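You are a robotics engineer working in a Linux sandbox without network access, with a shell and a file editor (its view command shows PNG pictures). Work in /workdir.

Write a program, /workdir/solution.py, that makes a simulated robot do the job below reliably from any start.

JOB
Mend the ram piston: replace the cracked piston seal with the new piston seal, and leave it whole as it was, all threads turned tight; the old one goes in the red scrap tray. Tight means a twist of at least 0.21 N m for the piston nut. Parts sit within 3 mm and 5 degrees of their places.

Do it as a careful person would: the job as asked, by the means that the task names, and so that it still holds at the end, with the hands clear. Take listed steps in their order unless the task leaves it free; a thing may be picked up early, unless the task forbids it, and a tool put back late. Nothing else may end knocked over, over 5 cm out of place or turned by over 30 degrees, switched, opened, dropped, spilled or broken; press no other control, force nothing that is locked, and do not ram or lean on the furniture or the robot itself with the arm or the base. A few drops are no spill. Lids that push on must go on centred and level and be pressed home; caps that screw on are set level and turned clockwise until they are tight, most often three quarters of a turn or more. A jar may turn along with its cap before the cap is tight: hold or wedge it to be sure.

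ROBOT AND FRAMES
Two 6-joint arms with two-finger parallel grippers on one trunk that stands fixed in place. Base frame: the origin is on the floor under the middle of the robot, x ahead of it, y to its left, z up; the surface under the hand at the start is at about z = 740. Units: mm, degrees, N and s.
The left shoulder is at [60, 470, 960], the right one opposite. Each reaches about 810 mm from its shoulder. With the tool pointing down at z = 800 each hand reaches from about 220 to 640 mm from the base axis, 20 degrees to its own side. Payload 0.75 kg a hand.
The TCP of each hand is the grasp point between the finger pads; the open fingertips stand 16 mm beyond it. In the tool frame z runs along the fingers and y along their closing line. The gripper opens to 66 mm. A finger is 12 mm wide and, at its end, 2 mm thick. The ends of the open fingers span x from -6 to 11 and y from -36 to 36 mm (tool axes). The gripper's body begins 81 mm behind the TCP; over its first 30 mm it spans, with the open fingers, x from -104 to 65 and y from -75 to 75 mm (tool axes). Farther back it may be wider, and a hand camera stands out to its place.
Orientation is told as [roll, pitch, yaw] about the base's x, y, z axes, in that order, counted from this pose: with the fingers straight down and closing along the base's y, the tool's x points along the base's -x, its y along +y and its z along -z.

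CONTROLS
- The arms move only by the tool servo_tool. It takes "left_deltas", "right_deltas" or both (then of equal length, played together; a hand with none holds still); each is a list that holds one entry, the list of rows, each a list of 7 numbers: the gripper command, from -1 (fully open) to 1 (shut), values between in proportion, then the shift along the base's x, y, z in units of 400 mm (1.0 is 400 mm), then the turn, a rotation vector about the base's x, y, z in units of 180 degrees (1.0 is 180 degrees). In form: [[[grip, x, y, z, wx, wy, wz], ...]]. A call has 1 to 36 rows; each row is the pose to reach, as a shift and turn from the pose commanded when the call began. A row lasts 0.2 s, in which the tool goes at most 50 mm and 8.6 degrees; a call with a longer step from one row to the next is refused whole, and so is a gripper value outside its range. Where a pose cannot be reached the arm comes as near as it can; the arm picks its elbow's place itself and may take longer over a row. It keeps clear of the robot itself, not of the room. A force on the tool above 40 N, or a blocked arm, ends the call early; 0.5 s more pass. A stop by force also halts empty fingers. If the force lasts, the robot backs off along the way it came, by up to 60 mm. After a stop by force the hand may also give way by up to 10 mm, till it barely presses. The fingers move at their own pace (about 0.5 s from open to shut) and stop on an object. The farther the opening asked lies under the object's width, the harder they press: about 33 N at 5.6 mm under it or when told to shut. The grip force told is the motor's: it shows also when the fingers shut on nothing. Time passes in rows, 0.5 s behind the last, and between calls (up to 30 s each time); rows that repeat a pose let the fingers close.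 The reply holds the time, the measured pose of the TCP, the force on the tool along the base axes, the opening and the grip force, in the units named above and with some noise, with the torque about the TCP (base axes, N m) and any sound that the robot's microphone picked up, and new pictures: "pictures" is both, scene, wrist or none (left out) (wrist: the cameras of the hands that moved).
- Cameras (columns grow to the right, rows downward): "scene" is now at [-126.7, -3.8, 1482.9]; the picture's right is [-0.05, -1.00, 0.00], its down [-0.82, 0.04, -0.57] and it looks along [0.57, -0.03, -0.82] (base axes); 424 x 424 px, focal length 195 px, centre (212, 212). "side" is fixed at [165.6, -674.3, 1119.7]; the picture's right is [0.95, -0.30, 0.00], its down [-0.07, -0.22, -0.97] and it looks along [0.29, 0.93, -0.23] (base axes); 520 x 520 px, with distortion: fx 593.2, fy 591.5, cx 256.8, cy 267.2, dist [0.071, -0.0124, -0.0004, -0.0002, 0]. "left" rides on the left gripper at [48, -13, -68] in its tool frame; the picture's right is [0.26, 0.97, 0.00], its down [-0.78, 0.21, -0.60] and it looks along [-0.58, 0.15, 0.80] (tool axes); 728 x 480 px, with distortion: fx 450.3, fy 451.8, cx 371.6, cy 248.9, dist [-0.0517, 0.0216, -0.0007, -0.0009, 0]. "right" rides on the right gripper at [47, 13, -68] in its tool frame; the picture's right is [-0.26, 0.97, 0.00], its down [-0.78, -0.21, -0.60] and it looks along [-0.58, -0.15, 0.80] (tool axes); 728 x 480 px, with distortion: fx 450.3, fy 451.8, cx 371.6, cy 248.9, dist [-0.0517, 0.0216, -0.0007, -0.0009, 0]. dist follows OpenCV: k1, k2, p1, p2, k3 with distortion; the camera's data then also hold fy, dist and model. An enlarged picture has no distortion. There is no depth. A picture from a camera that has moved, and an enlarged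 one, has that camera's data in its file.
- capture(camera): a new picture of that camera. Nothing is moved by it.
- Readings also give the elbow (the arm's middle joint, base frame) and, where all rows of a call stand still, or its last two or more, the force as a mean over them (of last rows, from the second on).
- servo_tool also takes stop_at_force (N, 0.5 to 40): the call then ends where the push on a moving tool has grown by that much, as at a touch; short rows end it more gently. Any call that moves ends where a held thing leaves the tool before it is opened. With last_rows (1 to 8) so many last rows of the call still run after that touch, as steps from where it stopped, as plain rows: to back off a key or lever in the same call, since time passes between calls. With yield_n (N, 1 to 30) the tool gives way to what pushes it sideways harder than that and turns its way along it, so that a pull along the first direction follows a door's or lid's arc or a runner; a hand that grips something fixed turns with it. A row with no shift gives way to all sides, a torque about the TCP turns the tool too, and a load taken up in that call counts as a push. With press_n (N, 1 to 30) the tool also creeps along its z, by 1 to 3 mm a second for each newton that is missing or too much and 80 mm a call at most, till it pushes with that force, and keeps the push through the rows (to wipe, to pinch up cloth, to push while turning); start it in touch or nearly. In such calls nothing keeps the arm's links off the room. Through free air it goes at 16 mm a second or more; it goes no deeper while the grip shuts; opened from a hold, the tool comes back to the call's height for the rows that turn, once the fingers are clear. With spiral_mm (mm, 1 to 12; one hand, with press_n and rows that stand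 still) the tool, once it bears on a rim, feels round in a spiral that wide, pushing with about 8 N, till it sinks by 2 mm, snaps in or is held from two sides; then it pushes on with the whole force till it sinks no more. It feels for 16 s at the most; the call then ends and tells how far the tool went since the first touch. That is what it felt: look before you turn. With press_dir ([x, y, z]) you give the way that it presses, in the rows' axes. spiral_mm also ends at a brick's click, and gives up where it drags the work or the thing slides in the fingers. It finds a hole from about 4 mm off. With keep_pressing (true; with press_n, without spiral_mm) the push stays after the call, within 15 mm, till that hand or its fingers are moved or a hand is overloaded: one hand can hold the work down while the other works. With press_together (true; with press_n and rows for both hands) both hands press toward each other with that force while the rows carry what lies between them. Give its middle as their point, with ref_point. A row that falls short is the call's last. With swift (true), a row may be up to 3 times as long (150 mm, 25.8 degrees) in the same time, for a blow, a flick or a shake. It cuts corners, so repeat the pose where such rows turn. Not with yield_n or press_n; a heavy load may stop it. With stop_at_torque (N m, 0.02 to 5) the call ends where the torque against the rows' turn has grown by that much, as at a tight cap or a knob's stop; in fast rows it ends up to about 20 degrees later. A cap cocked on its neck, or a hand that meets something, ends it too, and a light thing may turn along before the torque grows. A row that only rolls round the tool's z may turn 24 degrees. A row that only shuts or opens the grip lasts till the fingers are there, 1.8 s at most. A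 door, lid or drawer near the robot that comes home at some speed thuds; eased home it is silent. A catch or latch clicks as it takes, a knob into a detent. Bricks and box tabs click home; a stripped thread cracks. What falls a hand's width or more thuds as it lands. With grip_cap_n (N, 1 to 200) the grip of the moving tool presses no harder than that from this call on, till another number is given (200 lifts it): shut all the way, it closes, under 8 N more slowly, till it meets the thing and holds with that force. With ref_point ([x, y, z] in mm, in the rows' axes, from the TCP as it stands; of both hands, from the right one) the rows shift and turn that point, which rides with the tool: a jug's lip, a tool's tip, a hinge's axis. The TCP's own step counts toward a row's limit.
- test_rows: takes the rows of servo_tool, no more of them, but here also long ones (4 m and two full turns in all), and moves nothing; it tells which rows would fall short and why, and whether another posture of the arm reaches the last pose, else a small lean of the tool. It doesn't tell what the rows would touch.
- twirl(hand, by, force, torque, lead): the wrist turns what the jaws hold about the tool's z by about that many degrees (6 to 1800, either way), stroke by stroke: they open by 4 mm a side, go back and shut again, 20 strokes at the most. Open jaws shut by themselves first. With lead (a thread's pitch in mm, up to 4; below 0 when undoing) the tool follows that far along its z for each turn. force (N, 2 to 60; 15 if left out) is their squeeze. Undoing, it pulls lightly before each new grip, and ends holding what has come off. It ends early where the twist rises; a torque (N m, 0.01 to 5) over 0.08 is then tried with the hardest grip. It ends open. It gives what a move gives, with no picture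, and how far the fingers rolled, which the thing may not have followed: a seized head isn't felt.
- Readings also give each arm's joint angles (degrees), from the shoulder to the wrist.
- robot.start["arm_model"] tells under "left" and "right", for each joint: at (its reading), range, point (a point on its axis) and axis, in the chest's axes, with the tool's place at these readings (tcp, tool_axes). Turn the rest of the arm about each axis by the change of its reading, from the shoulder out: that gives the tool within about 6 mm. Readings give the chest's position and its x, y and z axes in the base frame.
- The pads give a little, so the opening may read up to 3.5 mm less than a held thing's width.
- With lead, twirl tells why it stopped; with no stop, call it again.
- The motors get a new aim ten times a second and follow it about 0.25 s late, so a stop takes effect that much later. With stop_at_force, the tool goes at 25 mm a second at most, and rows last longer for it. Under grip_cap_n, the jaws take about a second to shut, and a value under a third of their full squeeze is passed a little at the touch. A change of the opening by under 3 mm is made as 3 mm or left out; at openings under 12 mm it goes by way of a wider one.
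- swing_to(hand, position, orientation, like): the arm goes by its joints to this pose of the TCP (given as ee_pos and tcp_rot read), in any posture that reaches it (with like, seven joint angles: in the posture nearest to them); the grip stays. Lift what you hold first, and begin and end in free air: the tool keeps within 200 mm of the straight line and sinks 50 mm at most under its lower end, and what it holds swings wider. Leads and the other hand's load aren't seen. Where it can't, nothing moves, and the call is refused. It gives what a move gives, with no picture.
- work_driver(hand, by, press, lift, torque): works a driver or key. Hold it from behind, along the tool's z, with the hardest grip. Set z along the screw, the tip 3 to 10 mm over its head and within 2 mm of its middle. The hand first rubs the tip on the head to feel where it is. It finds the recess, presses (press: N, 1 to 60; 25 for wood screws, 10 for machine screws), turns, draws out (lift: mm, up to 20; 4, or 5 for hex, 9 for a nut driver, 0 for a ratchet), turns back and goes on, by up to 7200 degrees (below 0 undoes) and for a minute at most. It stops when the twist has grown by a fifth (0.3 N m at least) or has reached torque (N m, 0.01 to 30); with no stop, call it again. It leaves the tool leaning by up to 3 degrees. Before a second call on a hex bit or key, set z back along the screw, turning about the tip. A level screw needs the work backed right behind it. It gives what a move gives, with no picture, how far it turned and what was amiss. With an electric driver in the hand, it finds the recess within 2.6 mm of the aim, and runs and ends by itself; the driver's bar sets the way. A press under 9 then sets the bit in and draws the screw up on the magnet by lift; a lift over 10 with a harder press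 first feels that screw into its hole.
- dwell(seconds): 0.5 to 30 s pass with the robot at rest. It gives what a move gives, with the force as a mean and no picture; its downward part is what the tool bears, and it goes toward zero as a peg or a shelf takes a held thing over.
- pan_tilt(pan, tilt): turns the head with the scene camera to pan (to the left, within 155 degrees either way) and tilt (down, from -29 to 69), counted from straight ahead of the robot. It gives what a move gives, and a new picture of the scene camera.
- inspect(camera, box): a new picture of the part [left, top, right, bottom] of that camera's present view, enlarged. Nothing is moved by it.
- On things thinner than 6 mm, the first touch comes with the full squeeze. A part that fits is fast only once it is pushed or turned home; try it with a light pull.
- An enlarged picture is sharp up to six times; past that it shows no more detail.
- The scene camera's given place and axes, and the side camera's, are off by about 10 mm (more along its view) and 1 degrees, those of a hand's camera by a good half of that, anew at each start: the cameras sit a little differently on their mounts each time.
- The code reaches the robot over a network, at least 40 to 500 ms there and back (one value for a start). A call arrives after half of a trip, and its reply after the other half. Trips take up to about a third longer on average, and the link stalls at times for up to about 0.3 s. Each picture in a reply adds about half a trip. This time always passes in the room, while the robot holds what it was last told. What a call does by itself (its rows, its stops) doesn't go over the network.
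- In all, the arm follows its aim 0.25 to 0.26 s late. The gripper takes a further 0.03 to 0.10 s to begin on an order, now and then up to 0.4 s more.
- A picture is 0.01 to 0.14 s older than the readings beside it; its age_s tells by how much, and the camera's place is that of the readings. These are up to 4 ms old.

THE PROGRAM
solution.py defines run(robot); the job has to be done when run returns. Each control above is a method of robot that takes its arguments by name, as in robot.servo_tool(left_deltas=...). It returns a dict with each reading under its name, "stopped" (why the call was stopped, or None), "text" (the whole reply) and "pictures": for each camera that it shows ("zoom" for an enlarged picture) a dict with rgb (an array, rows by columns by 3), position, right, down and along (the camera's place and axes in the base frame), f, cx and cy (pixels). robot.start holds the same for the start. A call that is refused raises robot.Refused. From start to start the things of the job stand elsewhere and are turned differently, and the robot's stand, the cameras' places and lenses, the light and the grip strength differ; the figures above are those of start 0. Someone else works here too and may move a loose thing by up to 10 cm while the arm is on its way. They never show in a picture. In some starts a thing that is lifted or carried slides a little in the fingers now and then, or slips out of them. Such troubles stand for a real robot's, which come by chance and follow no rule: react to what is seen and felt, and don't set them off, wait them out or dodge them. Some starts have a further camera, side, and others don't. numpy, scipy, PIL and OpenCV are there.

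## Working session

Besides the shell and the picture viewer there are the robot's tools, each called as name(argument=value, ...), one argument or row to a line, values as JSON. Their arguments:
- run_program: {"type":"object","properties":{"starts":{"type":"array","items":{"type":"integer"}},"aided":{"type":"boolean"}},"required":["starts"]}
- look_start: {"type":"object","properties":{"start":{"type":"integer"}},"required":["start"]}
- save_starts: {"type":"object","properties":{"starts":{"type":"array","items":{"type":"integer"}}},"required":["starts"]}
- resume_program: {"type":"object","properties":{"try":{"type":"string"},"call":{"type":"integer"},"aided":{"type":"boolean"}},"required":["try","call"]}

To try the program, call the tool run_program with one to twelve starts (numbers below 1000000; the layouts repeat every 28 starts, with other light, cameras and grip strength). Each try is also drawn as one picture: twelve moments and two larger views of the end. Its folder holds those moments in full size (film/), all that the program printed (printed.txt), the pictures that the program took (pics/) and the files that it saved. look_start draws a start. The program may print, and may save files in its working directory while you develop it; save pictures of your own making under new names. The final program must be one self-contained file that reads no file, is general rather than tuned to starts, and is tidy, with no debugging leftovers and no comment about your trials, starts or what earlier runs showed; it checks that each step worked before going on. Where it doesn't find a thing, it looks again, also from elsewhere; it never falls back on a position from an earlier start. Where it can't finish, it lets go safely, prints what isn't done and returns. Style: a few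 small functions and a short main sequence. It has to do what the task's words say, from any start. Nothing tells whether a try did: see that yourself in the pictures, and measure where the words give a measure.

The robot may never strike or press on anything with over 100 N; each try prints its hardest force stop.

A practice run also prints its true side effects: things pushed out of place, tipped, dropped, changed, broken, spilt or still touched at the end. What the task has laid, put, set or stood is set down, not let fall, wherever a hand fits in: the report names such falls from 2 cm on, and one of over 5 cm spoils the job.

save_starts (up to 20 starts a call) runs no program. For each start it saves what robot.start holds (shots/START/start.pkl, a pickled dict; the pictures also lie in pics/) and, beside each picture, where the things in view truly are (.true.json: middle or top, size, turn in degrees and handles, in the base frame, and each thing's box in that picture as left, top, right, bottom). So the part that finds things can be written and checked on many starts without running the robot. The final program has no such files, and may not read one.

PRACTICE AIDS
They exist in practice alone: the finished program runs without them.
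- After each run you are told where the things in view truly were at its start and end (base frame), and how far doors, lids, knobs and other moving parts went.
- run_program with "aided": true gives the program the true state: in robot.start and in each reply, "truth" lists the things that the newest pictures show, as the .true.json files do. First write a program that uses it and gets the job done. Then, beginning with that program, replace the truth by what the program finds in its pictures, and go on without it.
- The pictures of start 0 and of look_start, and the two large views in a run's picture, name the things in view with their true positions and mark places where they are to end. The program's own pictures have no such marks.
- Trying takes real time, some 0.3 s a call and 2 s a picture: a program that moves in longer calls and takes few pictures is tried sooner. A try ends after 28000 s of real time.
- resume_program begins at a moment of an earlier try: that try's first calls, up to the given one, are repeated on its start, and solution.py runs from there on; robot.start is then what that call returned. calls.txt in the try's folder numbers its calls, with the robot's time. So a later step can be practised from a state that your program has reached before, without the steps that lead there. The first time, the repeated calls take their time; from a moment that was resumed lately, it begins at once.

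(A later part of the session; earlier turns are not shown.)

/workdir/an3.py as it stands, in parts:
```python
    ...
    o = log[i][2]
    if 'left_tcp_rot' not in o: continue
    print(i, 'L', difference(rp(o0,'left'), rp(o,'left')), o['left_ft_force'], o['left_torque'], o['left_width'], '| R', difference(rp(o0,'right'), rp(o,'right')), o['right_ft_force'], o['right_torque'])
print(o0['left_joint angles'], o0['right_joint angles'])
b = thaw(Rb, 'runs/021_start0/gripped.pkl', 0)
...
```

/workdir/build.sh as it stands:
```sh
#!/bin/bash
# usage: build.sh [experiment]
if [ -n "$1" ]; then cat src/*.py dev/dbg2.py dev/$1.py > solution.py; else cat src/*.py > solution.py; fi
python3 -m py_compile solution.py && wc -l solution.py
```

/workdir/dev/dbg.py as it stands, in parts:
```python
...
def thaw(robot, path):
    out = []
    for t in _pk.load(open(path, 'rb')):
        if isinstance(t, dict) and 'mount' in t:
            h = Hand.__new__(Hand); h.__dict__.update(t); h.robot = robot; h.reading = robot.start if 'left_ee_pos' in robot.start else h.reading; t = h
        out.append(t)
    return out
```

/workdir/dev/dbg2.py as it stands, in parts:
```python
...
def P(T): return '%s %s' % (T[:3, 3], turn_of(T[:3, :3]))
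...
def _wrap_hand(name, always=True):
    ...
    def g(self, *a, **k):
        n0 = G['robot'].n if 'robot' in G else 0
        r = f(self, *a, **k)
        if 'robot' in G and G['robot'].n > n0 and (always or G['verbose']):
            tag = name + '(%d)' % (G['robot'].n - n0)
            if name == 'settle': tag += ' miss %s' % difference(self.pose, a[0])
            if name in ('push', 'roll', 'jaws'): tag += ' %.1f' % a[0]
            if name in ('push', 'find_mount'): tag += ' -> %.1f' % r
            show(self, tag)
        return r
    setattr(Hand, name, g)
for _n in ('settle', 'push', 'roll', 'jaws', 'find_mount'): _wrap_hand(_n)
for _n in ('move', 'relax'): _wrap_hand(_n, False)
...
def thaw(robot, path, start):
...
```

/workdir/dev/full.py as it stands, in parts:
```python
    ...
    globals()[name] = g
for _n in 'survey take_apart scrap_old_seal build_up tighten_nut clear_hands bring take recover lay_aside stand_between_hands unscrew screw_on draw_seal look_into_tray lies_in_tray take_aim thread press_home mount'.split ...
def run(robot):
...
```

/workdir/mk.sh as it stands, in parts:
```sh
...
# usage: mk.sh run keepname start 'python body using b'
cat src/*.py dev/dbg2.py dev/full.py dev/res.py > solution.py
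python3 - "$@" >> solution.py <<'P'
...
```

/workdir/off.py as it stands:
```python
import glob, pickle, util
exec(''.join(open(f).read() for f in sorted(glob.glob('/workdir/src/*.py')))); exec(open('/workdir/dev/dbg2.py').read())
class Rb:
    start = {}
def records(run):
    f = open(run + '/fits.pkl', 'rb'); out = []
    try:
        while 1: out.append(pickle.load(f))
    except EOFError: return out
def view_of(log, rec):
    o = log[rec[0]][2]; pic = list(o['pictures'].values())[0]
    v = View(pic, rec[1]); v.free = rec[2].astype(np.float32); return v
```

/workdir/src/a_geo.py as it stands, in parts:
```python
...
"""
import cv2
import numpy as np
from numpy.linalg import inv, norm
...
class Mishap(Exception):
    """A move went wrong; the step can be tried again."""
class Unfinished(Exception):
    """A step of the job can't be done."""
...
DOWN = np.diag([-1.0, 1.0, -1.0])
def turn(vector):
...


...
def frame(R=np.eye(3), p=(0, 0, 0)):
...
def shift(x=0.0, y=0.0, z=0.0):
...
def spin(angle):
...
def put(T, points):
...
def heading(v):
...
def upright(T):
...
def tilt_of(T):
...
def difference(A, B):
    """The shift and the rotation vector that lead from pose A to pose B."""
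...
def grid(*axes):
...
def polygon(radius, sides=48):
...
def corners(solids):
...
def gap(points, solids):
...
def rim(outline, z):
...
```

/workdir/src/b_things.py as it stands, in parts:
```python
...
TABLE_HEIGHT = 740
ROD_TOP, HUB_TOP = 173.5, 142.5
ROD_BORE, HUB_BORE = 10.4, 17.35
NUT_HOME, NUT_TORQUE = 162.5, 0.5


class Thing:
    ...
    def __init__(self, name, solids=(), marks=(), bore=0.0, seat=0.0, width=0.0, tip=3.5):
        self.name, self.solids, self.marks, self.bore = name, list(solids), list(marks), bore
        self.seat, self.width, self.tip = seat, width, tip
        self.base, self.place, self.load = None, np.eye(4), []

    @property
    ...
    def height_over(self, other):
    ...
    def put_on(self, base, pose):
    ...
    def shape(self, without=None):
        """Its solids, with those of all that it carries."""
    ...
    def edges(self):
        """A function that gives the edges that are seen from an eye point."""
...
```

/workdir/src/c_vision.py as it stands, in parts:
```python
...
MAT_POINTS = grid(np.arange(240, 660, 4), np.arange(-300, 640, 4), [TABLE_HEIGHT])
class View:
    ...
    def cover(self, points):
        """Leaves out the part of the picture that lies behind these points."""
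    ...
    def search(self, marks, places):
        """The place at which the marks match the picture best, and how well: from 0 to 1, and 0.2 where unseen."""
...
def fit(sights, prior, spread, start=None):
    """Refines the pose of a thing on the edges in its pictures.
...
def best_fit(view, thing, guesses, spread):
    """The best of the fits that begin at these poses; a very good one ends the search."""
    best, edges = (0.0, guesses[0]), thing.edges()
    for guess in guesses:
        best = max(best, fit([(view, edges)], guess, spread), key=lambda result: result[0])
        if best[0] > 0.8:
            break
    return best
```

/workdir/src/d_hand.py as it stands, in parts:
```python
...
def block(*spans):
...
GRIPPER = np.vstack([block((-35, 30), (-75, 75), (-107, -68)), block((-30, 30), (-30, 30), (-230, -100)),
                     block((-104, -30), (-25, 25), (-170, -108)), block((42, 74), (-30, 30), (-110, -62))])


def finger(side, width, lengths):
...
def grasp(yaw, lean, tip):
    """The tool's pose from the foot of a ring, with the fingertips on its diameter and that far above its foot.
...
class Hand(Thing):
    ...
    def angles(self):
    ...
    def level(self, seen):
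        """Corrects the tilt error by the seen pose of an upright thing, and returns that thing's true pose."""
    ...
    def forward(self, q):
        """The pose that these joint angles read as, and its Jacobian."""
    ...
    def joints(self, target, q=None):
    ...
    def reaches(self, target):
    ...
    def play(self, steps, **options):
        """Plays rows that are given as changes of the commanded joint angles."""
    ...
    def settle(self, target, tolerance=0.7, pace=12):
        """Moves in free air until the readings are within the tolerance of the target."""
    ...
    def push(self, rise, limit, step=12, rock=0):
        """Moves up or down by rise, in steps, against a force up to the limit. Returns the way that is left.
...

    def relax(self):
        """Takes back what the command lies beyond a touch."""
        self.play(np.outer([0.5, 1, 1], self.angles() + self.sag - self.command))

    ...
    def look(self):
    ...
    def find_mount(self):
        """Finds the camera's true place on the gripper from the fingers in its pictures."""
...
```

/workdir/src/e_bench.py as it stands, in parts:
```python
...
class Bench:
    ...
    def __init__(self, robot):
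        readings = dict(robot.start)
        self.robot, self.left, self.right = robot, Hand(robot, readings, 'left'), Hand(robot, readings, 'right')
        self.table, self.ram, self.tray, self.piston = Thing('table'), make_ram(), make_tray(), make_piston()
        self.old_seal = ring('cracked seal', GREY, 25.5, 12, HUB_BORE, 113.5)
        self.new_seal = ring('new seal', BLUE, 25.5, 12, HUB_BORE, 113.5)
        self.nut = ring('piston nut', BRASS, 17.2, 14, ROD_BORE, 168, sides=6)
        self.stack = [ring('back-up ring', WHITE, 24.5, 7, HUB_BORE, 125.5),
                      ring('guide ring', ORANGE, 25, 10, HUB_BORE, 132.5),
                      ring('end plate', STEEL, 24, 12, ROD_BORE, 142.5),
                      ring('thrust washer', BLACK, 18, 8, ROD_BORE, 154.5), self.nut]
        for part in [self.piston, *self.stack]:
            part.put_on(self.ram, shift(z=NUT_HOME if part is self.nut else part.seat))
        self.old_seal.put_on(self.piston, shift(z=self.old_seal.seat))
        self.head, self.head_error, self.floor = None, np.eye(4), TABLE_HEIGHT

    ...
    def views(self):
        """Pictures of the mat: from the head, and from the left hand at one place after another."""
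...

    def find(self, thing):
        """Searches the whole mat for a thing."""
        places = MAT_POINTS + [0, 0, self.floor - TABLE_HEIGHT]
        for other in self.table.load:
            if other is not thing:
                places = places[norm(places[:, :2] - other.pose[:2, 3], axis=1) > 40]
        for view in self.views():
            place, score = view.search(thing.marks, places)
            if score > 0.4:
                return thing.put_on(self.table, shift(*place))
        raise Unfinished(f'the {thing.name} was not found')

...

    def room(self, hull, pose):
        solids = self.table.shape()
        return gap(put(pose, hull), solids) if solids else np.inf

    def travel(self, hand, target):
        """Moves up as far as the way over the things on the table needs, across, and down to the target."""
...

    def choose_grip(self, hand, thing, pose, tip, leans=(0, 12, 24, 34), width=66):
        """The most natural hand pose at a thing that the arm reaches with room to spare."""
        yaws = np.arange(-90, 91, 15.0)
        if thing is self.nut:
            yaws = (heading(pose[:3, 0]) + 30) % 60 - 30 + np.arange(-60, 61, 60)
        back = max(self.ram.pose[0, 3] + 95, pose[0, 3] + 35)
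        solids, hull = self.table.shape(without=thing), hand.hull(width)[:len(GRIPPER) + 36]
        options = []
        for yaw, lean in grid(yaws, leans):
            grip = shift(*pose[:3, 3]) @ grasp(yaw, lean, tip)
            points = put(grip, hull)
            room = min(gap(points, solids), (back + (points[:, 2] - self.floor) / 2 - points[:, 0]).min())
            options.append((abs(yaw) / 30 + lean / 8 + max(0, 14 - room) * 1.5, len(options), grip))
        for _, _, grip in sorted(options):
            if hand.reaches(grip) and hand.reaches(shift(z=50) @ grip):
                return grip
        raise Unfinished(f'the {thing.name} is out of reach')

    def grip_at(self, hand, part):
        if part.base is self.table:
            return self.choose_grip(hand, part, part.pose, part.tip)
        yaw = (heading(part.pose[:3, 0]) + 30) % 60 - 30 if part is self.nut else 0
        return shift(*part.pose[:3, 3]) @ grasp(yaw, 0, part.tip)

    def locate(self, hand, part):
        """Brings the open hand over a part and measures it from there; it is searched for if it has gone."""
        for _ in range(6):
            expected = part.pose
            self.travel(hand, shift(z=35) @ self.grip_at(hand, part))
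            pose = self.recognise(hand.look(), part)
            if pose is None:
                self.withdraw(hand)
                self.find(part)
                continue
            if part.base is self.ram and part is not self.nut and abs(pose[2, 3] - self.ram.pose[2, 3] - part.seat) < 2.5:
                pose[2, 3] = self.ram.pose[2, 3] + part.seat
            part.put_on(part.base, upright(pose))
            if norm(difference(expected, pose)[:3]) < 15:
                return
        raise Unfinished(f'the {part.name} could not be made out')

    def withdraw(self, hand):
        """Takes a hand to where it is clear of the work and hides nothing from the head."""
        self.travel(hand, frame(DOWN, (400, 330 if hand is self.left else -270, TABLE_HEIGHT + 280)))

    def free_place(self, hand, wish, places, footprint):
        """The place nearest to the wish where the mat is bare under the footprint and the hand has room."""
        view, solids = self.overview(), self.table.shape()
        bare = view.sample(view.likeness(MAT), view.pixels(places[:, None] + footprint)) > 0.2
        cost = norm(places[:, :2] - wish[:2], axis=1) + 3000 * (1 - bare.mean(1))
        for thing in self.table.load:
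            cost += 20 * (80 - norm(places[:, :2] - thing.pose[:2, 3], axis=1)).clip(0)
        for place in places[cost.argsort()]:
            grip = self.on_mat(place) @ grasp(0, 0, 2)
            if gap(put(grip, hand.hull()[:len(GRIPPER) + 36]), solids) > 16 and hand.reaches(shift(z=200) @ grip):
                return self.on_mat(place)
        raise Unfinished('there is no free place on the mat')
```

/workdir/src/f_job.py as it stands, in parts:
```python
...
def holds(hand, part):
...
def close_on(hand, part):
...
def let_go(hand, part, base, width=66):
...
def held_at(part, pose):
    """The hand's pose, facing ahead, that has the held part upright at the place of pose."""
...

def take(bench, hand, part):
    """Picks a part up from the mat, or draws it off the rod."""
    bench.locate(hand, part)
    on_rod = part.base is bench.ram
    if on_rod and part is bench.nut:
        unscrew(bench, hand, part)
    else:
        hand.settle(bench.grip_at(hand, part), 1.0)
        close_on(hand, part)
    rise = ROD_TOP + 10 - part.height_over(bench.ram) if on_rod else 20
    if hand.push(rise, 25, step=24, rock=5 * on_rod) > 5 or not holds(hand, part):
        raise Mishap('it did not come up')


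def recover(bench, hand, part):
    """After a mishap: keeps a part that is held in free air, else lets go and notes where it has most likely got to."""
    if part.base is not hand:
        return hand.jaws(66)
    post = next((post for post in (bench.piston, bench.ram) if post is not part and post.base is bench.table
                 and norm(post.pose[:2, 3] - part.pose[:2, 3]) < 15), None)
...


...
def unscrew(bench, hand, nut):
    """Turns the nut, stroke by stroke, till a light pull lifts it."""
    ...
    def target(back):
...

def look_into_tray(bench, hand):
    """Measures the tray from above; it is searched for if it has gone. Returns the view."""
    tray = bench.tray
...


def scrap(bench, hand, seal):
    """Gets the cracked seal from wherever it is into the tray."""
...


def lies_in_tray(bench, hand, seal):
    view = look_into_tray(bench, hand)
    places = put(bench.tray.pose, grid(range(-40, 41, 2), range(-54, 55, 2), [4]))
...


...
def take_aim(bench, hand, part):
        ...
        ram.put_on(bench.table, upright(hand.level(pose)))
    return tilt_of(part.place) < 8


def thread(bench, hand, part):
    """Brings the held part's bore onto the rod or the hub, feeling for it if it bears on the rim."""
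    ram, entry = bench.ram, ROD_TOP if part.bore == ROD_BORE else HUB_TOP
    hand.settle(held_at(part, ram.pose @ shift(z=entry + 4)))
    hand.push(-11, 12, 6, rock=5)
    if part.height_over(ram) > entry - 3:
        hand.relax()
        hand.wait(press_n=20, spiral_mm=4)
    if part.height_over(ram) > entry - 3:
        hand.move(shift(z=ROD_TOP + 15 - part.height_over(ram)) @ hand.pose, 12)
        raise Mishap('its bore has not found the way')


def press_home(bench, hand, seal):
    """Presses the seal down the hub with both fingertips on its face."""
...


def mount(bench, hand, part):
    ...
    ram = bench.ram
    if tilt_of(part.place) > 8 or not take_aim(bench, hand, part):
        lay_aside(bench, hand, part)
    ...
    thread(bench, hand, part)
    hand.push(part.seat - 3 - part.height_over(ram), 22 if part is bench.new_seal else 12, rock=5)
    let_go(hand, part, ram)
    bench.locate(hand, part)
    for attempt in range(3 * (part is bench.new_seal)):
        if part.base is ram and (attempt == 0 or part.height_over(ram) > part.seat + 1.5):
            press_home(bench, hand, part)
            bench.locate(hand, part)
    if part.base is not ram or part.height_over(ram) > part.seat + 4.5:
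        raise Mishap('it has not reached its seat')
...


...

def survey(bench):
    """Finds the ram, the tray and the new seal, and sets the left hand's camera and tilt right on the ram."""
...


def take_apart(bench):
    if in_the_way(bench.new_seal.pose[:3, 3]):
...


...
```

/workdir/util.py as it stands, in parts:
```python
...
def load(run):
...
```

View /workdir/t.png

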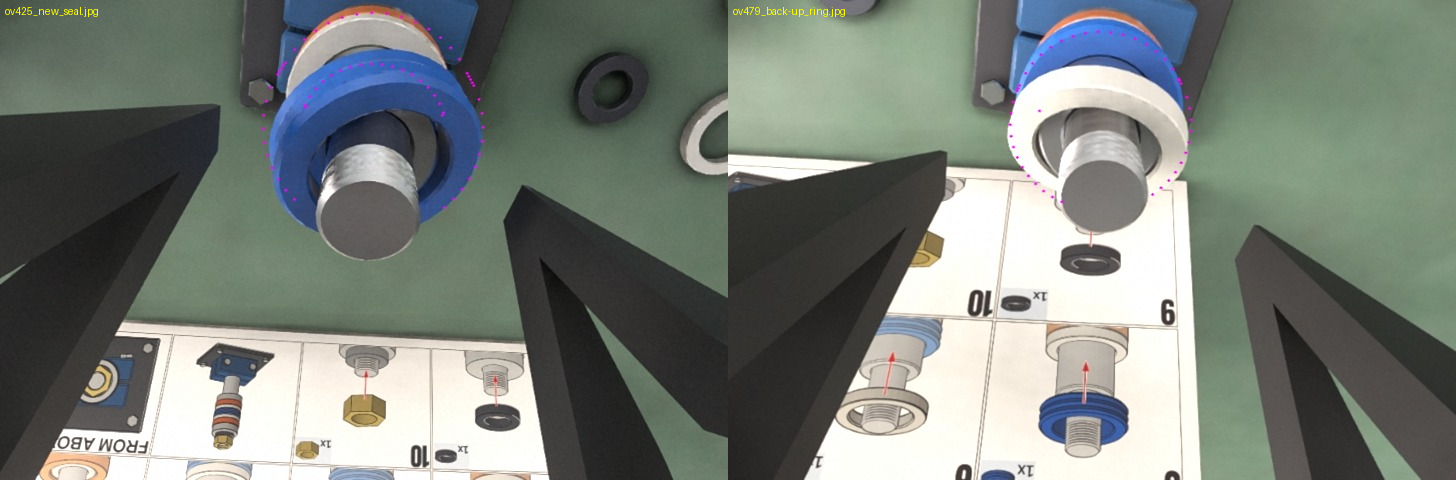

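```bash
cd /workdir && cp -r src src_028 && cat > t_tilt.py <<'E'
exec(open('/workdir/off.py').read())
for run, start, n, k, name in (('runs/028_start26', 26, 425, None, 'new seal'), ('runs/028_start7', 7, 479, None, 'back-up ring')):
    log = util.load(run); rec = [r for r in records(run) if r[0] == n][0]
    ks = sorted(glob.glob(run + '/k0*.pkl')); b = thaw(Rb, [k for k in ks if int(k[-8:-4]) < n][-1], start)
    part = [t for t in [b.new_seal] + b.stack if t.name == name][0]
    part.put_on(b.ram, rec[5]); view = view_of(log, rec)
    for z in (-8, -4, 0):
      for a in range(0, 360, 60):
        g = b.ram.pose @ shift(z=HUB_TOP + z) @ spin(a) @ frame(turn([20, 0, 0])) @ spin(-a)
        q, pose = fit([(view, part.edges())], g, [8, 8, 6, 15, 15, 8])
        print(name, z, a, '%.2f' % q, P(inv(b.ram.pose) @ pose))
E
python3 t_tilt.py
```

```text
new seal -8 0 0.31 [  0.9   1.4 140.7] [30.8  2.9  0.6]
new seal -8 60 0.40 [  2.2  -0.2 140.4] [ 7.8 13.4 -1.5]
new seal -8 120 0.43 [  1.   -2.  134.2] [-26.9  13.6   3.9]
new seal -8 180 0.41 [  4.   -1.6 136.2] [-26.9 -12.9   1.9]
new seal -8 240 0.30 [  1.4  -1.5 135.6] [-11.2 -24.2   0.6]
new seal -8 300 0.71 [ -1.1   0.6 136.3] [ 18.8 -14.   -0.1]
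new seal -4 0 0.27 [ -0.8   0.9 137. ] [20.1  4.6  0.5]
new seal -4 60 0.36 [  2.4   0.4 143.4] [10.8 15.9 -0.4]
new seal -4 120 0.31 [  0.6   0.4 137.4] [-21.4  17.9   1.6]
new seal -4 180 0.35 [  3.8  -1.2 137.5] [-32.1 -11.4   1.8]
new seal -4 240 0.30 [  1.3  -1.5 135.8] [-11.5 -23.6   1.1]
new seal -4 300 0.67 [ -1.1   0.6 136.4] [ 18.8 -14.    1.2]
new seal 0 0 0.71 [ -1.2   0.6 136.3] [ 19.1 -12.9  -3.6]
new seal 0 60 0.33 [  2.7  -0.3 143.4] [11.8  7.6 -2.1]
new seal 0 120 0.27 [  1.4  -0.  142.2] [-26.9  17.9   2.6]
new seal 0 180 0.19 [ -0.3  -1.4 136.6] [-16.3  -2.4   0.7]
new seal 0 240 0.26 [  2.7  -0.7 136.3] [ -8.2 -28.    0.7]
new seal 0 300 0.78 [ -1.1   0.6 136.5] [ 18.6 -14.2   2.4]
back-up ring -8 0 0.25 [ -2.3  -2.  143.4] [35.4 -6.  -1.5]
back-up ring -8 60 0.41 [  0.2  -0.8 135.3] [11.1  6.3 -1.4]
back-up ring -8 120 0.51 [  1.6  -2.1 136.1] [-7.2 24.6 -0.9]
back-up ring -8 180 0.30 [ -0.1  -1.7 125.2] [-29.1 -10.4   1.4]
back-up ring -8 240 0.36 [ -1.9  -2.5 141.9] [ -6.1 -23.9   1.1]
back-up ring -8 300 0.40 [ -0.9  -3.2 136.5] [ 19.  -23.8   1.3]
back-up ring -4 0 0.29 [ -3.5  -3.  146.5] [30.5 -2.3 -0.4]
back-up ring -4 60 0.38 [ -0.4  -2.  139.4] [ 2.8  5.3 -0. ]
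back-up ring -4 120 0.92 [  2.3  -1.7 138.3] [-0.3 27.6 -2.4]
back-up ring -4 180 0.39 [  0.6  -3.  137.8] [-20.8  -7.2   1.7]
back-up ring -4 240 0.34 [ -1.9  -2.5 141.8] [ -5.7 -22.1   1.3]
back-up ring -4 300 0.30 [ -1.9  -2.1 140.8] [ 12.6 -16.1   0.5]
back-up ring 0 0 0.34 [  0.2  -1.5 144.2] [ 26.9 -16.1  -2.5]
back-up ring 0 60 0.88 [  2.2  -1.6 138.5] [ 0.9 27.7  1.8]
back-up ring 0 120 0.45 [  3.2  -2.  139.5] [-3.7 16.8  0.1]
back-up ring 0 180 0.25 [  0.   -2.4 145.7] [-21.8 -15.2   2.5]
back-up ring 0 240 0.21 [  0.7  -1.5 142.8] [ -8.8 -25.5   1.6]
back-up ring 0 300 0.38 [  1.   -1.6 140.6] [ 15.7 -18.7   0.8]
```

```bash
cd /workdir && python3 - <<'E'
import re
def sub(path, old, new):
    s = open(path).read(); assert s.count(old) == 1, (path, old[:60], s.count(old)); open(path, 'w').write(s.replace(old, new))

sub('src/d_hand.py', '''    def relax(self):
''', '''    def feel_in(self, target, depth):
        """Sinks gently through a pose to this depth below it, circling where the load bears on a rim.

        The shoulder alone does the sinking, which keeps the hand from drifting sideways.
        """
        now, jacobian = self.forward(self.angles())
        step, stalls = np.eye(6)[1] * -2 / jacobian[2, 1], -2
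        self.settle(self.forward(self.angles() - 2.5 * step)[0] @ inv(now) @ target)
        self.play([np.sign(step) * self.DEAD_BAND] * 2)
        while stalls < 5 and self.pose[2, 3] > target[2, 3] - depth:
            before = self.pose[2, 3]
            circling = np.c_[np.zeros((8, 3)), polygon(0.35 * (stalls - 1), 8), [3, 3, -3, -3] * 2]
            self.play([step] * 2 if stalls < 2 else [*circling, np.zeros(6), np.zeros(6)])
            stalls = 0 if self.pose[2, 3] < before - 1.1 else stalls + 1

    def relax(self):
''')

s = open('src/e_bench.py').read()
a, b = s.index('    def find(self, thing):'), s.index('    def room(self')
s = s[:a] + '''    def sightings(self, thing, least=0.45):
        """Searches the whole mat, and puts the thing at one place after another where there is something like it."""
        places = MAT_POINTS + [0, 0, self.floor - TABLE_HEIGHT]
        for other in self.table.load:
            if other is not thing:
                places = places[norm(places[:, :2] - other.pose[:2, 3], axis=1) > 40]
        for view in self.views():
            place, score = view.search(thing.marks, places)
            if score > least:
                thing.put_on(self.table, shift(*place))
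                places = places[norm(places - place, axis=1) > 30]
                yield place

    def find(self, thing):
        if next(self.sightings(thing), None) is None:
            raise Unfinished(f'the {thing.name} was not found')

    def recognise(self, view, thing):
        """Measures a thing in a close view. Returns its pose, or None if it is not there."""
        base, guesses, lowest = thing.base, [thing.pose], None
        if base is self.table:
            near = put(shift(*thing.pose[:3, 3]), grid(range(-44, 45, 2), range(-44, 45, 2), [0]))
            place, score = view.search(thing.marks, near)
            if score < 0.25:
                return None
            guesses = [frame(thing.pose[:3, :3], place)]
        elif base in (self.ram, self.piston):
            lowest = NUT_HOME if thing is self.nut else thing.seat - base.seat
            guesses += [base.pose @ shift(z=z) for z in np.arange(lowest, base.solids[-1][2] + 3, 4)]
        else:
            guesses += [thing.pose @ shift(x, 0, z) for x, _, z in grid((0, -4, 4), [0], (0, -4, 4))[1:]]
        turns = {4: range(0, 180, 15), 6: (0, 20, 40)}.get(len(thing.solids[0][0]), [0])
        guesses = [guess @ spin(angle) for guess in guesses for angle in turns]
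        quality, pose = best_fit(view, thing, guesses, [8, 8, 6, 2.5, 2.5, 8])
        if lowest is not None and quality < 0.6:
            entry = base.pose @ shift(z=thing.entry - base.seat - 4)
            cocked = [entry @ frame(turn([*axis, 0])) for axis in polygon(22, 12)]
            quality, pose = max((quality, pose), best_fit(view, thing, cocked, [8, 8, 6, 15, 15, 8]), key=itemgetter(0))
        if lowest is not None and (inv(base.pose) @ pose)[2, 3] < lowest - 5:
            return None
        return pose if quality > (0.4 if isinstance(base, Hand) else 0.5) else None

''' + s[b:]
a, b = s.index('    def choose_grip(self'), s.index('    def withdraw(self')
s = s[:a] + '''    def grip_at(self, hand, part):
        """The most natural hand pose at a part that the arm reaches with room to spare, or None."""
        pose, yaws = part.pose, np.arange(-90, 91, 15.0)
        if part is self.nut:
            yaws = (heading(pose[:3, 0]) + 30) % 60 - 30 + np.arange(-60, 61, 60)
        elif tilt_of(pose) > ASKEW:
            yaws = [(heading(pose[:3, 2]) + 90) % 180 - 90]
        if part.base is not self.table:
            return shift(*pose[:3, 3]) @ grasp(min(yaws, key=abs), 0, part.tip)
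        back = max(self.ram.pose[0, 3] + 95, pose[0, 3] + 35)
        solids, hull, options = self.table.shape(without=part), hand.hull()[:BARE], []
        for yaw, lean in grid(yaws, (0, 12, 24, 34)):
            grip = shift(*pose[:3, 3]) @ grasp(yaw, lean, part.tip)
            points = put(grip, hull)
            room = min(gap(points, solids), (back + (points[:, 2] - self.floor) / 2 - points[:, 0]).min())
            options.append((abs(yaw) / 30 + lean / 8 + max(0, 14 - room) * 1.5, grip))
        grips = (grip for _, grip in sorted(options, key=itemgetter(0)))
        return next((grip for grip in grips if hand.reaches(grip) and hand.reaches(shift(z=55) @ grip)), None)

    def measure(self, hand, thing):
        """Measures a thing from just above where it is thought to be. Returns the view, or None if it is not there."""
        for offset in (shift(z=35), shift(-15, 0, 55), shift(0, 10, 35)):
            expected = thing.pose
            over = shift(*expected[:3, 3]) @ frame(DOWN, (-70, 0, 130)) if thing is self.tray else self.grip_at(hand, thing)
            if over is None:
                return None
            self.travel(hand, offset @ over)
            view = hand.look()
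            for part in hand.load:
                view.cover(put(part.pose, corners(part.solids)))
            pose = self.recognise(view, thing)
            if pose is not None:
                if thing.base is self.ram and thing is not self.nut and abs(pose[2, 3] - self.floor - thing.seat) < 2.5:
                    pose[2, 3] = self.floor + thing.seat
                thing.put_on(thing.base, pose if tilt_of(pose) > ASKEW else upright(pose))
                if norm(difference(expected, pose)[:3]) < (40 if thing is self.tray else 15):
                    return view
        return None

    def locate(self, hand, thing):
        """Measures a thing, searching the mat for it if it has gone, and returns the view of it.

        A part that was on the rod and is seen nowhere else is taken to be there still.
        """
        view, base, pose = self.measure(hand, thing), thing.base, thing.pose
        sightings = self.sightings(thing)
        while view is None:
            self.withdraw(hand)
            if next(sightings, None) is None:
                if base is self.table:
                    raise Unfinished(f'the {thing.name} was not found')
                return thing.put_on(base, pose)
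            self.withdraw(self.left)
            view = self.measure(hand, thing)
        return view

''' + s[b:]
s = s.replace('hand.hull()[:len(GRIPPER) + 36]', 'hand.hull()[:BARE]')
open('src/e_bench.py', 'w').write(s)

sub('src/a_geo.py', 'import cv2\n', 'from operator import itemgetter\n\nimport cv2\n')
sub('src/c_vision.py', 'key=lambda result: result[0])', 'key=itemgetter(0))')
sub('src/b_things.py', 'NUT_HOME, NUT_TORQUE = 162.5, 0.5\n', 'NUT_HOME, NUT_TORQUE = 162.5, 0.5\nASKEW = 8\n')
sub('src/b_things.py', '''        self.seat, self.width, self.tip = seat, width, tip
''', '''        self.seat, self.width, self.tip = seat, width, tip
        self.entry = HUB_TOP if bore == HUB_BORE else ROD_TOP
''')
sub('src/d_hand.py', '''block((42, 74), (-30, 30), (-110, -62))])
''', '''block((42, 74), (-30, 30), (-110, -62))])
BARE = len(GRIPPER) + 36
''')

s = open('src/f_job.py').read()
a, b = s.index('def take(bench'), s.index('def recover(')
s = s[:a] + '''def lift_off(bench, hand, part):
    """Draws the held part up till it is clear of the rod."""
    if hand.push(ROD_TOP + 10 - part.height_over(bench.ram), 25, step=24, rock=5) > 5 or not holds(hand, part):
        raise Mishap('it did not come off the rod')


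def take(bench, hand, part):
    """Picks a part up from the mat, or draws it off the rod."""
    bench.locate(hand, part)
    on_rod, grip = part.base is bench.ram, bench.grip_at(hand, part)
    if grip is None:
        raise Mishap('it is out of reach')
    if on_rod and part is bench.nut:
        unscrew(bench, hand, part)
    else:
        hand.settle(grip, 1.0)
        close_on(hand, part)
    if on_rod:
        lift_off(bench, hand, part)
    elif hand.push(20, 25, step=24) > 5 or not holds(hand, part):
        raise Mishap('it did not come up')


''' + s[b:]
a, b = s.index('def look_into_tray('), s.index('def scrap(')
s = s[:a] + s[b:]
s = s.replace('''    look_into_tray(bench, hand)
    hand.settle(held_over''', '''    bench.locate(hand, tray)
    hand.settle(held_over''').replace('view = look_into_tray(bench, hand)', 'view = bench.locate(hand, bench.tray)')
a, b = s.index('def thread('), s.index('def press_home(')
s = s[:a] + '''def thread(bench, hand, part):
    """Feels the held part's bore onto the rod or the hub and pushes it down. Only the seal takes some force."""
    ram, is_seal = bench.ram, part is bench.new_seal
    hand.feel_in(held_at(part, ram.pose @ shift(z=part.entry)), 4)
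    if is_seal or part.height_over(ram) < part.entry - 2.5:
        hand.push(part.seat - 3 - part.height_over(ram), 22 if is_seal else 10, rock=5)
    if part.height_over(ram) > min(part.entry - 2.5, part.seat + (20 if is_seal else 5)):
        hand.relax()
        lift_off(bench, hand, part)
        raise Mishap('it did not slide down')


''' + s[b:]
s = s.replace('''    hand.push(part.seat - 3 - part.height_over(ram), 22 if part is bench.new_seal else 12, rock=5)
    let_go(hand, part, ram)
''', '''    let_go(hand, part, ram)
''').replace("    if part.base is not ram or part.height_over(ram) > part.seat + 4.5:", "    if part.base is not ram or part.height_over(ram) > part.seat + 4.5 or tilt_of(part.pose) > ASKEW:")
s = s.replace('tilt_of(part.place) < 8', 'tilt_of(part.place) < ASKEW').replace('tilt_of(part.place) > 8', 'tilt_of(part.place) > ASKEW')
s = s.replace("if part.base is ram and (attempt == 0 or part.height_over(ram) > part.seat + 1.5):", "if part.base is ram and tilt_of(part.pose) < ASKEW and (attempt == 0 or part.height_over(ram) > part.seat + 1.5):")
a, b = s.index('def survey('), s.index('def take_apart(')
s = s[:a] + '''def find_ram(bench):
    """Finds the ram from afar and makes sure of it from above. Returns where it was first seen."""
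    left, ram = bench.left, bench.ram
    for place in bench.sightings(ram, 0.3):
        left.settle(shift(*place) @ frame(DOWN, (-80, 0, 260)), 3, 36)
        left.find_mount()
        pose = bench.recognise(left.look(), ram)
        if pose is not None:
            ram.put_on(bench.table, upright(left.level(pose)))
            return place
    raise Unfinished('the ram was not found')


def survey(bench):
    """Finds the ram, the tray and the new seal, and sets the cameras and the left hand's tilt right on the ram."""
    left, ram = bench.left, bench.ram
    bench.withdraw(bench.right)
    bench.right.find_mount()
    first_seen = find_ram(bench)
    for x, z in ((-50, 240), (-30, 225), (0, 215)):
        left.settle(shift(*ram.pose[:3, 3]) @ frame(DOWN, (x, 0, z)), 3, 36)
        ram.put_on(bench.table, upright(left.level(best_fit(left.look(), ram, [ram.pose], [9, 9, 9, 4, 4, 4])[1])))
    bench.floor, bench.head_error = ram.pose[2, 3], shift(*(ram.pose[:3, 3] - first_seen))
    for thing in (bench.tray, bench.new_seal):
        bench.find(thing)


''' + s[b:]
open('src/f_job.py', 'w').write(s)
sub('dev/full.py', ' look_into_tray lies_in_tray', ' lies_in_tray lift_off')
sub('dev/dbg2.py', "for _n in ('settle', 'push', 'roll', 'jaws', 'find_mount')", "for _n in ('settle', 'push', 'roll', 'jaws', 'find_mount', 'feel_in')")
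sub('dev/dbg2.py', "            if name == 'settle': tag", "            if name in ('settle', 'feel_in'): tag")
E
grep -n "choose_grip" -r src plan.py; ./build.sh full; python3 - <<'E'
import json,glob
for s in range(28):
    t=json.load(open(glob.glob(f'/workdir/shots/{s}/pics/*scene*.true.json')[0]))
    t = t if isinstance(t,list) else t.get('things',t)
    print(s,[(x['name'][:10],x.get('centre') or x.get('top')) for x in t if 'new' in x['name'] or 'tray' in x['name'] or 'nut' in x['name']])
E
```

```text
1321 solution.py
0 [('new piston', [544.0, 334.0, 746.0]), ('piston nut', [460.0, 180.0, 909.0]), ('red scrap ', [460.0, -105.0, 757.0])]
1 [('new piston', [420.0, 549.0, 746.0]), ('piston nut', [460.0, 280.0, 909.0])]
2 [('new piston', [371.0, 366.0, 746.0]), ('piston nut', [460.0, 180.0, 909.0]), ('red scrap ', [460.0, -105.0, 757.0])]
3 [('new piston', [355.0, 244.0, 746.0]), ('piston nut', [460.0, 180.0, 909.0]), ('red scrap ', [460.0, -105.0, 757.0])]
4 [('new piston', [577.0, 110.0, 746.0]), ('piston nut', [460.0, 180.0, 909.0]), ('red scrap ', [460.0, -105.0, 757.0])]
5 [('new piston', [533.0, 424.0, 746.0]), ('piston nut', [460.0, 280.0, 909.0])]
6 [('new piston', [521.0, 319.0, 746.0]), ('piston nut', [460.0, 180.0, 909.0]), ('red scrap ', [460.0, -105.0, 757.0])]
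7 [('new piston', [327.0, 173.0, 746.0]), ('piston nut', [460.0, 230.0, 909.0])]
8 [('new piston', [462.0, 336.0, 746.0]), ('piston nut', [460.0, 130.0, 909.0]), ('red scrap ', [460.0, -155.0, 757.0])]
9 [('new piston', [334.0, 351.0, 746.0]), ('piston nut', [460.0, 230.0, 909.0]), ('red scrap ', [460.0, -55.0, 757.0])]
10 [('new piston', [495.0, 376.0, 746.0]), ('piston nut', [460.0, 180.0, 909.0]), ('red scrap ', [460.0, -105.0, 757.0])]
11 [('new piston', [541.0, 287.0, 746.0]), ('piston nut', [460.0, 180.0, 909.0]), ('red scrap ', [460.0, -105.0, 757.0])]
12 [('new piston', [413.0, 311.0, 746.0]), ('piston nut', [460.0, 180.0, 909.0]), ('red scrap ', [460.0, -105.0, 757.0])]
13 [('new piston', [487.0, 287.0, 746.0]), ('piston nut', [460.0, 130.0, 909.0]), ('red scrap ', [460.0, -155.0, 757.0])]
14 [('new piston', [331.0, 178.0, 746.0]), ('piston nut', [460.0, 180.0, 909.0]), ('red scrap ', [460.0, -105.0, 757.0])]
15 [('new piston', [548.0, 442.0, 746.0]), ('piston nut', [460.0, 180.0, 909.0]), ('red scrap ', [460.0, -105.0, 757.0])]
16 [('new piston', [301.0, 202.0, 746.0]), ('piston nut', [460.0, 180.0, 909.0]), ('red scrap ', [460.0, -105.0, 757.0])]
17 [('new piston', [501.0, 330.0, 746.0]), ('piston nut', [460.0, 180.0, 909.0]), ('red scrap ', [460.0, -105.0, 757.0])]
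18 [('new piston', [397.0, 346.0, 746.0]), ('piston nut', [460.0, 180.0, 909.0]), ('red scrap ', [460.0, -105.0, 757.0])]
19 [('new piston', [584.0, 423.0, 746.0]), ('piston nut', [460.0, 180.0, 909.0]), ('red scrap ', [460.0, -105.0, 757.0])]
20 [('new piston', [573.0, 195.0, 746.0]), ('piston nut', [460.0, 130.0, 909.0]), ('red scrap ', [460.0, -155.0, 757.0])]
21 [('new piston', [522.0, 297.0, 746.0]), ('piston nut', [460.0, 180.0, 909.0]), ('red scrap ', [460.0, -105.0, 757.0])]
22 [('new piston', [342.0, 287.0, 746.0]), ('piston nut', [460.0, 180.0, 909.0]), ('red scrap ', [460.0, -105.0, 757.0])]
23 [('new piston', [458.0, 355.0, 746.0]), ('piston nut', [460.0, 180.0, 909.0]), ('red scrap ', [460.0, -105.0, 757.0])]
24 [('new piston', [526.0, 376.0, 746.0]), ('piston nut', [460.0, 180.0, 909.0]), ('red scrap ', [460.0, -105.0, 757.0])]
25 [('new piston', [418.0, 301.0, 746.0]), ('piston nut', [460.0, 180.0, 909.0]), ('red scrap ', [460.0, -105.0, 757.0])]
26 [('new piston', [531.0, 7.0, 746.0]), ('piston nut', [460.0, 130.0, 909.0]), ('red scrap ', [460.0, -155.0, 757.0])]
27 [('new piston', [370.0, 266.0, 746.0]), ('piston nut', [460.0, 130.0, 909.0]), ('red scrap ', [460.0, -155.0, 757.0])]
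```

```bash
cd /workdir && python3 - <<'E'
def sub(path, old, new):
    s = open(path).read(); assert s.count(old) == 1, (path, old[:60], s.count(old)); open(path, 'w').write(s.replace(old, new))
sub('src/e_bench.py', '''            cocked = [entry @ frame(turn([*axis, 0])) for axis in polygon(22, 12)]
            quality, pose = max((quality, pose), best_fit(view, thing, cocked, [8, 8, 6, 15, 15, 8]), key=itemgetter(0))
''', '''            guesses = [entry @ frame(turn([*axis, 0])) for axis in polygon(22, 12)]
            cocked = best_fit(view, thing, guesses, [8, 8, 6, 15, 15, 8])
            quality, pose = cocked if cocked[0] > 0.6 else (quality, pose)
''')
sub('src/e_bench.py', "pose if tilt_of(pose) > ASKEW else upright(pose))", "pose if thing.base is self.ram and tilt_of(pose) > ASKEW else upright(pose))")
E
cat > t_mock.py <<'E'
exec(open('/workdir/off.py').read())
run='runs/028_start7'; log=util.load(run)
ks = sorted(glob.glob(run + '/k0*.pkl')); print(ks[-3:])
b = thaw(Rb, ks[-1], 7); h=b.left
class Mock:
    Refused=Exception
    n=0
    def servo_tool(s, left_deltas, **k):
        rows=np.array(left_deltas[0]); assert len(rows)<=36
        T=h.forward(h.command)[0]; r=rows[-1]
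        T2=frame(turn(r[4:]*180)@T[:3,:3], T[:3,3]+r[1:4]*400)
        q=h.joints(T2,h.command)-h.sag; T3=h.forward(q)[0]
        if T3[2,3]<s.floor: T3[2,3]=s.floor; q=h.joints(T3,q)
        a=np.insert(q,2,0)
        print('   call', len(rows), r[1:]*np.repeat([400,180],3), T3[:3,3])
        return {'left_ee_pos':T3[:3,3].tolist(),'left_tcp_rot':Rotation.from_matrix(T3[:3,:3]@DOWN).as_euler('xyz',degrees=True).tolist(),'left_joint angles':a.tolist(),'stopped':None,'text':''}
m=Mock(); h.robot=m; m.floor=902
part=b.stack[0]; print(part.base.name)
t=held_at(part, b.ram.pose@shift(z=part.entry)); print(t[:3,3])
h.feel_in(t,4)
for run, start, n, name in (('runs/028_start26', 26, 425, 'new seal'), ('runs/028_start7', 7, 479, 'back-up ring')):
    log = util.load(run); rec = [r for r in records(run) if r[0] == n][0]
    ks = sorted(glob.glob(run + '/k0*.pkl')); b = thaw(Rb, [k for k in ks if int(k[-8:-4]) < n][-1], start)
    part = [t for t in [b.new_seal] + b.stack if t.name == name][0]
    part.put_on(b.ram, rec[5]); view = view_of(log, rec)
    pose=b.recognise(view, part); part.put_on(b.ram,pose); print(P(pose), P(b.grip_at(b.left,part)@frame(DOWN)))
    for p in b.stack+[b.new_seal,b.piston]:
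        g=b.grip_at(b.left,p); print(p.name, p.base.name, None if g is None else P(g@frame(DOWN)))
E
python3 t_mock.py; grep -h "fit cracked" runs/028*/printed.txt | cut -c1-150
```

```text
['runs/028_start7/k0386.pkl', 'runs/028_start7/k0434.pkl', 'runs/028_start7/k0450.pkl']
left
[459.9 234.2 903.4]
   call 24 [ 168.4 -118.   128.6   -0.3   -0.8    0.1] [459.8 232.9 909.6]
   call 4 [ 0.9  1.2  2.7 -0.3 -0.3 -0.3] [460.7 234.1 912.3]
   call 2 [-0.4  0.3 -4.8  0.3  0.5 -0. ] [460.2 234.4 907.6]
   call 2 [-0.4  0.2 -3.6  0.2  0.4 -0. ] [459.9 234.6 904. ]
   call 2 [-0.4  0.2 -3.6  0.2  0.4  0. ] [459.5 234.8 902. ]
   call 2 [-0.4  0.2 -3.6  0.2  0.4 -0. ] [459.1 235.  902. ]
   call 2 [-0.4  0.3 -3.6  0.2  0.4  0. ] [458.7 235.3 902. ]
   call 10 [0. 0. 0. 0. 0. 0.] [458.7 235.3 902. ]
   call 10 [0. 0. 0. 0. 0. 0.] [458.7 235.3 902. ]
   call 10 [0. 0. 0. 0. 0. 0.] [458.7 235.3 902. ]
     fit new seal on ram q 0.42 [457.8 129.7 859.1] [  -0.9   -0.9 -179.2] moved [2.  0.5 3.1] tilt 0.8
     fit new seal on ram q 0.75 [457.8 129.7 878.6] [ -21.5  -27.9 -170.2] moved [ 2.   0.5 22.5] tilt 23.4
[457.8 129.7 878.6] [ -21.5  -27.9 -170.2] [459.7 132.6 898.1] [ 0.   0.  55.6]
back-up ring table [469.8 340.8 761. ] [0. 0. 0.]
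guide ring table [293.1 250.4 761. ] [0. 0. 0.]
end plate table [394.2 310.7 761. ] [0. 0. 0.]
thrust washer table [464.5 260.1 761. ] [0. 0. 0.]
piston nut table [370.9 221.1 761. ] [ 0.   0.  -0.4]
new seal ram [459.7 132.6 898.1] [ 0.   0.  55.6]
piston body ram [460.1 130.3 886.7] [0. 0. 0.]
     fit back-up ring on ram q 0.50 [457.5 232.6 864.4] [ 0.1 -0.3  1.9] moved [ -4.9  -0.8 -11.4] tilt 0.3
     fit back-up ring on ram q 0.92 [459.9 233.1 879.7] [ 0.1 27.6  1.2] moved [-2.6 -0.3  3.9] tilt 27.6
[459.9 233.1 879.7] [ 0.1 27.6  1.2] [463.4 233.1 899.2] [0.  0.  0.4]
back-up ring ram [463.4 233.1 899.2] [0.  0.  0.4]
guide ring table [374.2 390.8 759.6] [0. 0. 0.]
end plate table [314.7 228.5 759.6] [  0.   0. -30.]
thrust washer table [465.  107.6 759.6] [0. 0. 0.]
piston nut table [360.7 302.3 759.6] [ 0.   0.  -0.2]
new seal ram [461.  234.7 874.3] [0. 0. 0.]
piston body ram [461.  234.7 885.8] [0. 0. 0.]
    #211 fit cracked seal on piston body q 0.86 [316.9  20.1 770.9] [-0.9 -0.1 -1.1] moved [-0.1 -1.1  0.3] tilt 0.9
    #233 fit cracked seal on piston body q 0.86 [326.2  16.5 772.3] [ 0.8 -0.2 -1.6] moved [ 0.4  2.9 -0.5] tilt 0.8
    #233 fit cracked seal on piston body q 0.86 [324.5  17.1 772.5] [   0.1   -1.2 -175. ] moved [ 0.1 -3.8 -0.3] tilt 0.8
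    #249 fit cracked seal on piston body q 0.65 [282.   31.9 758.4] [  -1.3   -0.3 -176.9] moved [-0.7  3.4 -0.6] tilt 0.8
    #251 fit cracked seal on piston body q 0.88 [317.1   3.  772.5] [ 0.4 -0.1 -1.1] moved [ 0.8 -7.1 -0.8] tilt 0.4
    #273 fit cracked seal on piston body q 0.65 [306.2  19.  770. ] [ 0.8  0.  -0.1] moved [ 0.5  3.4 -0.4] tilt 0.8
```

```bash
cd /workdir && ./build.sh full
```

```text
1322 solution.py
```

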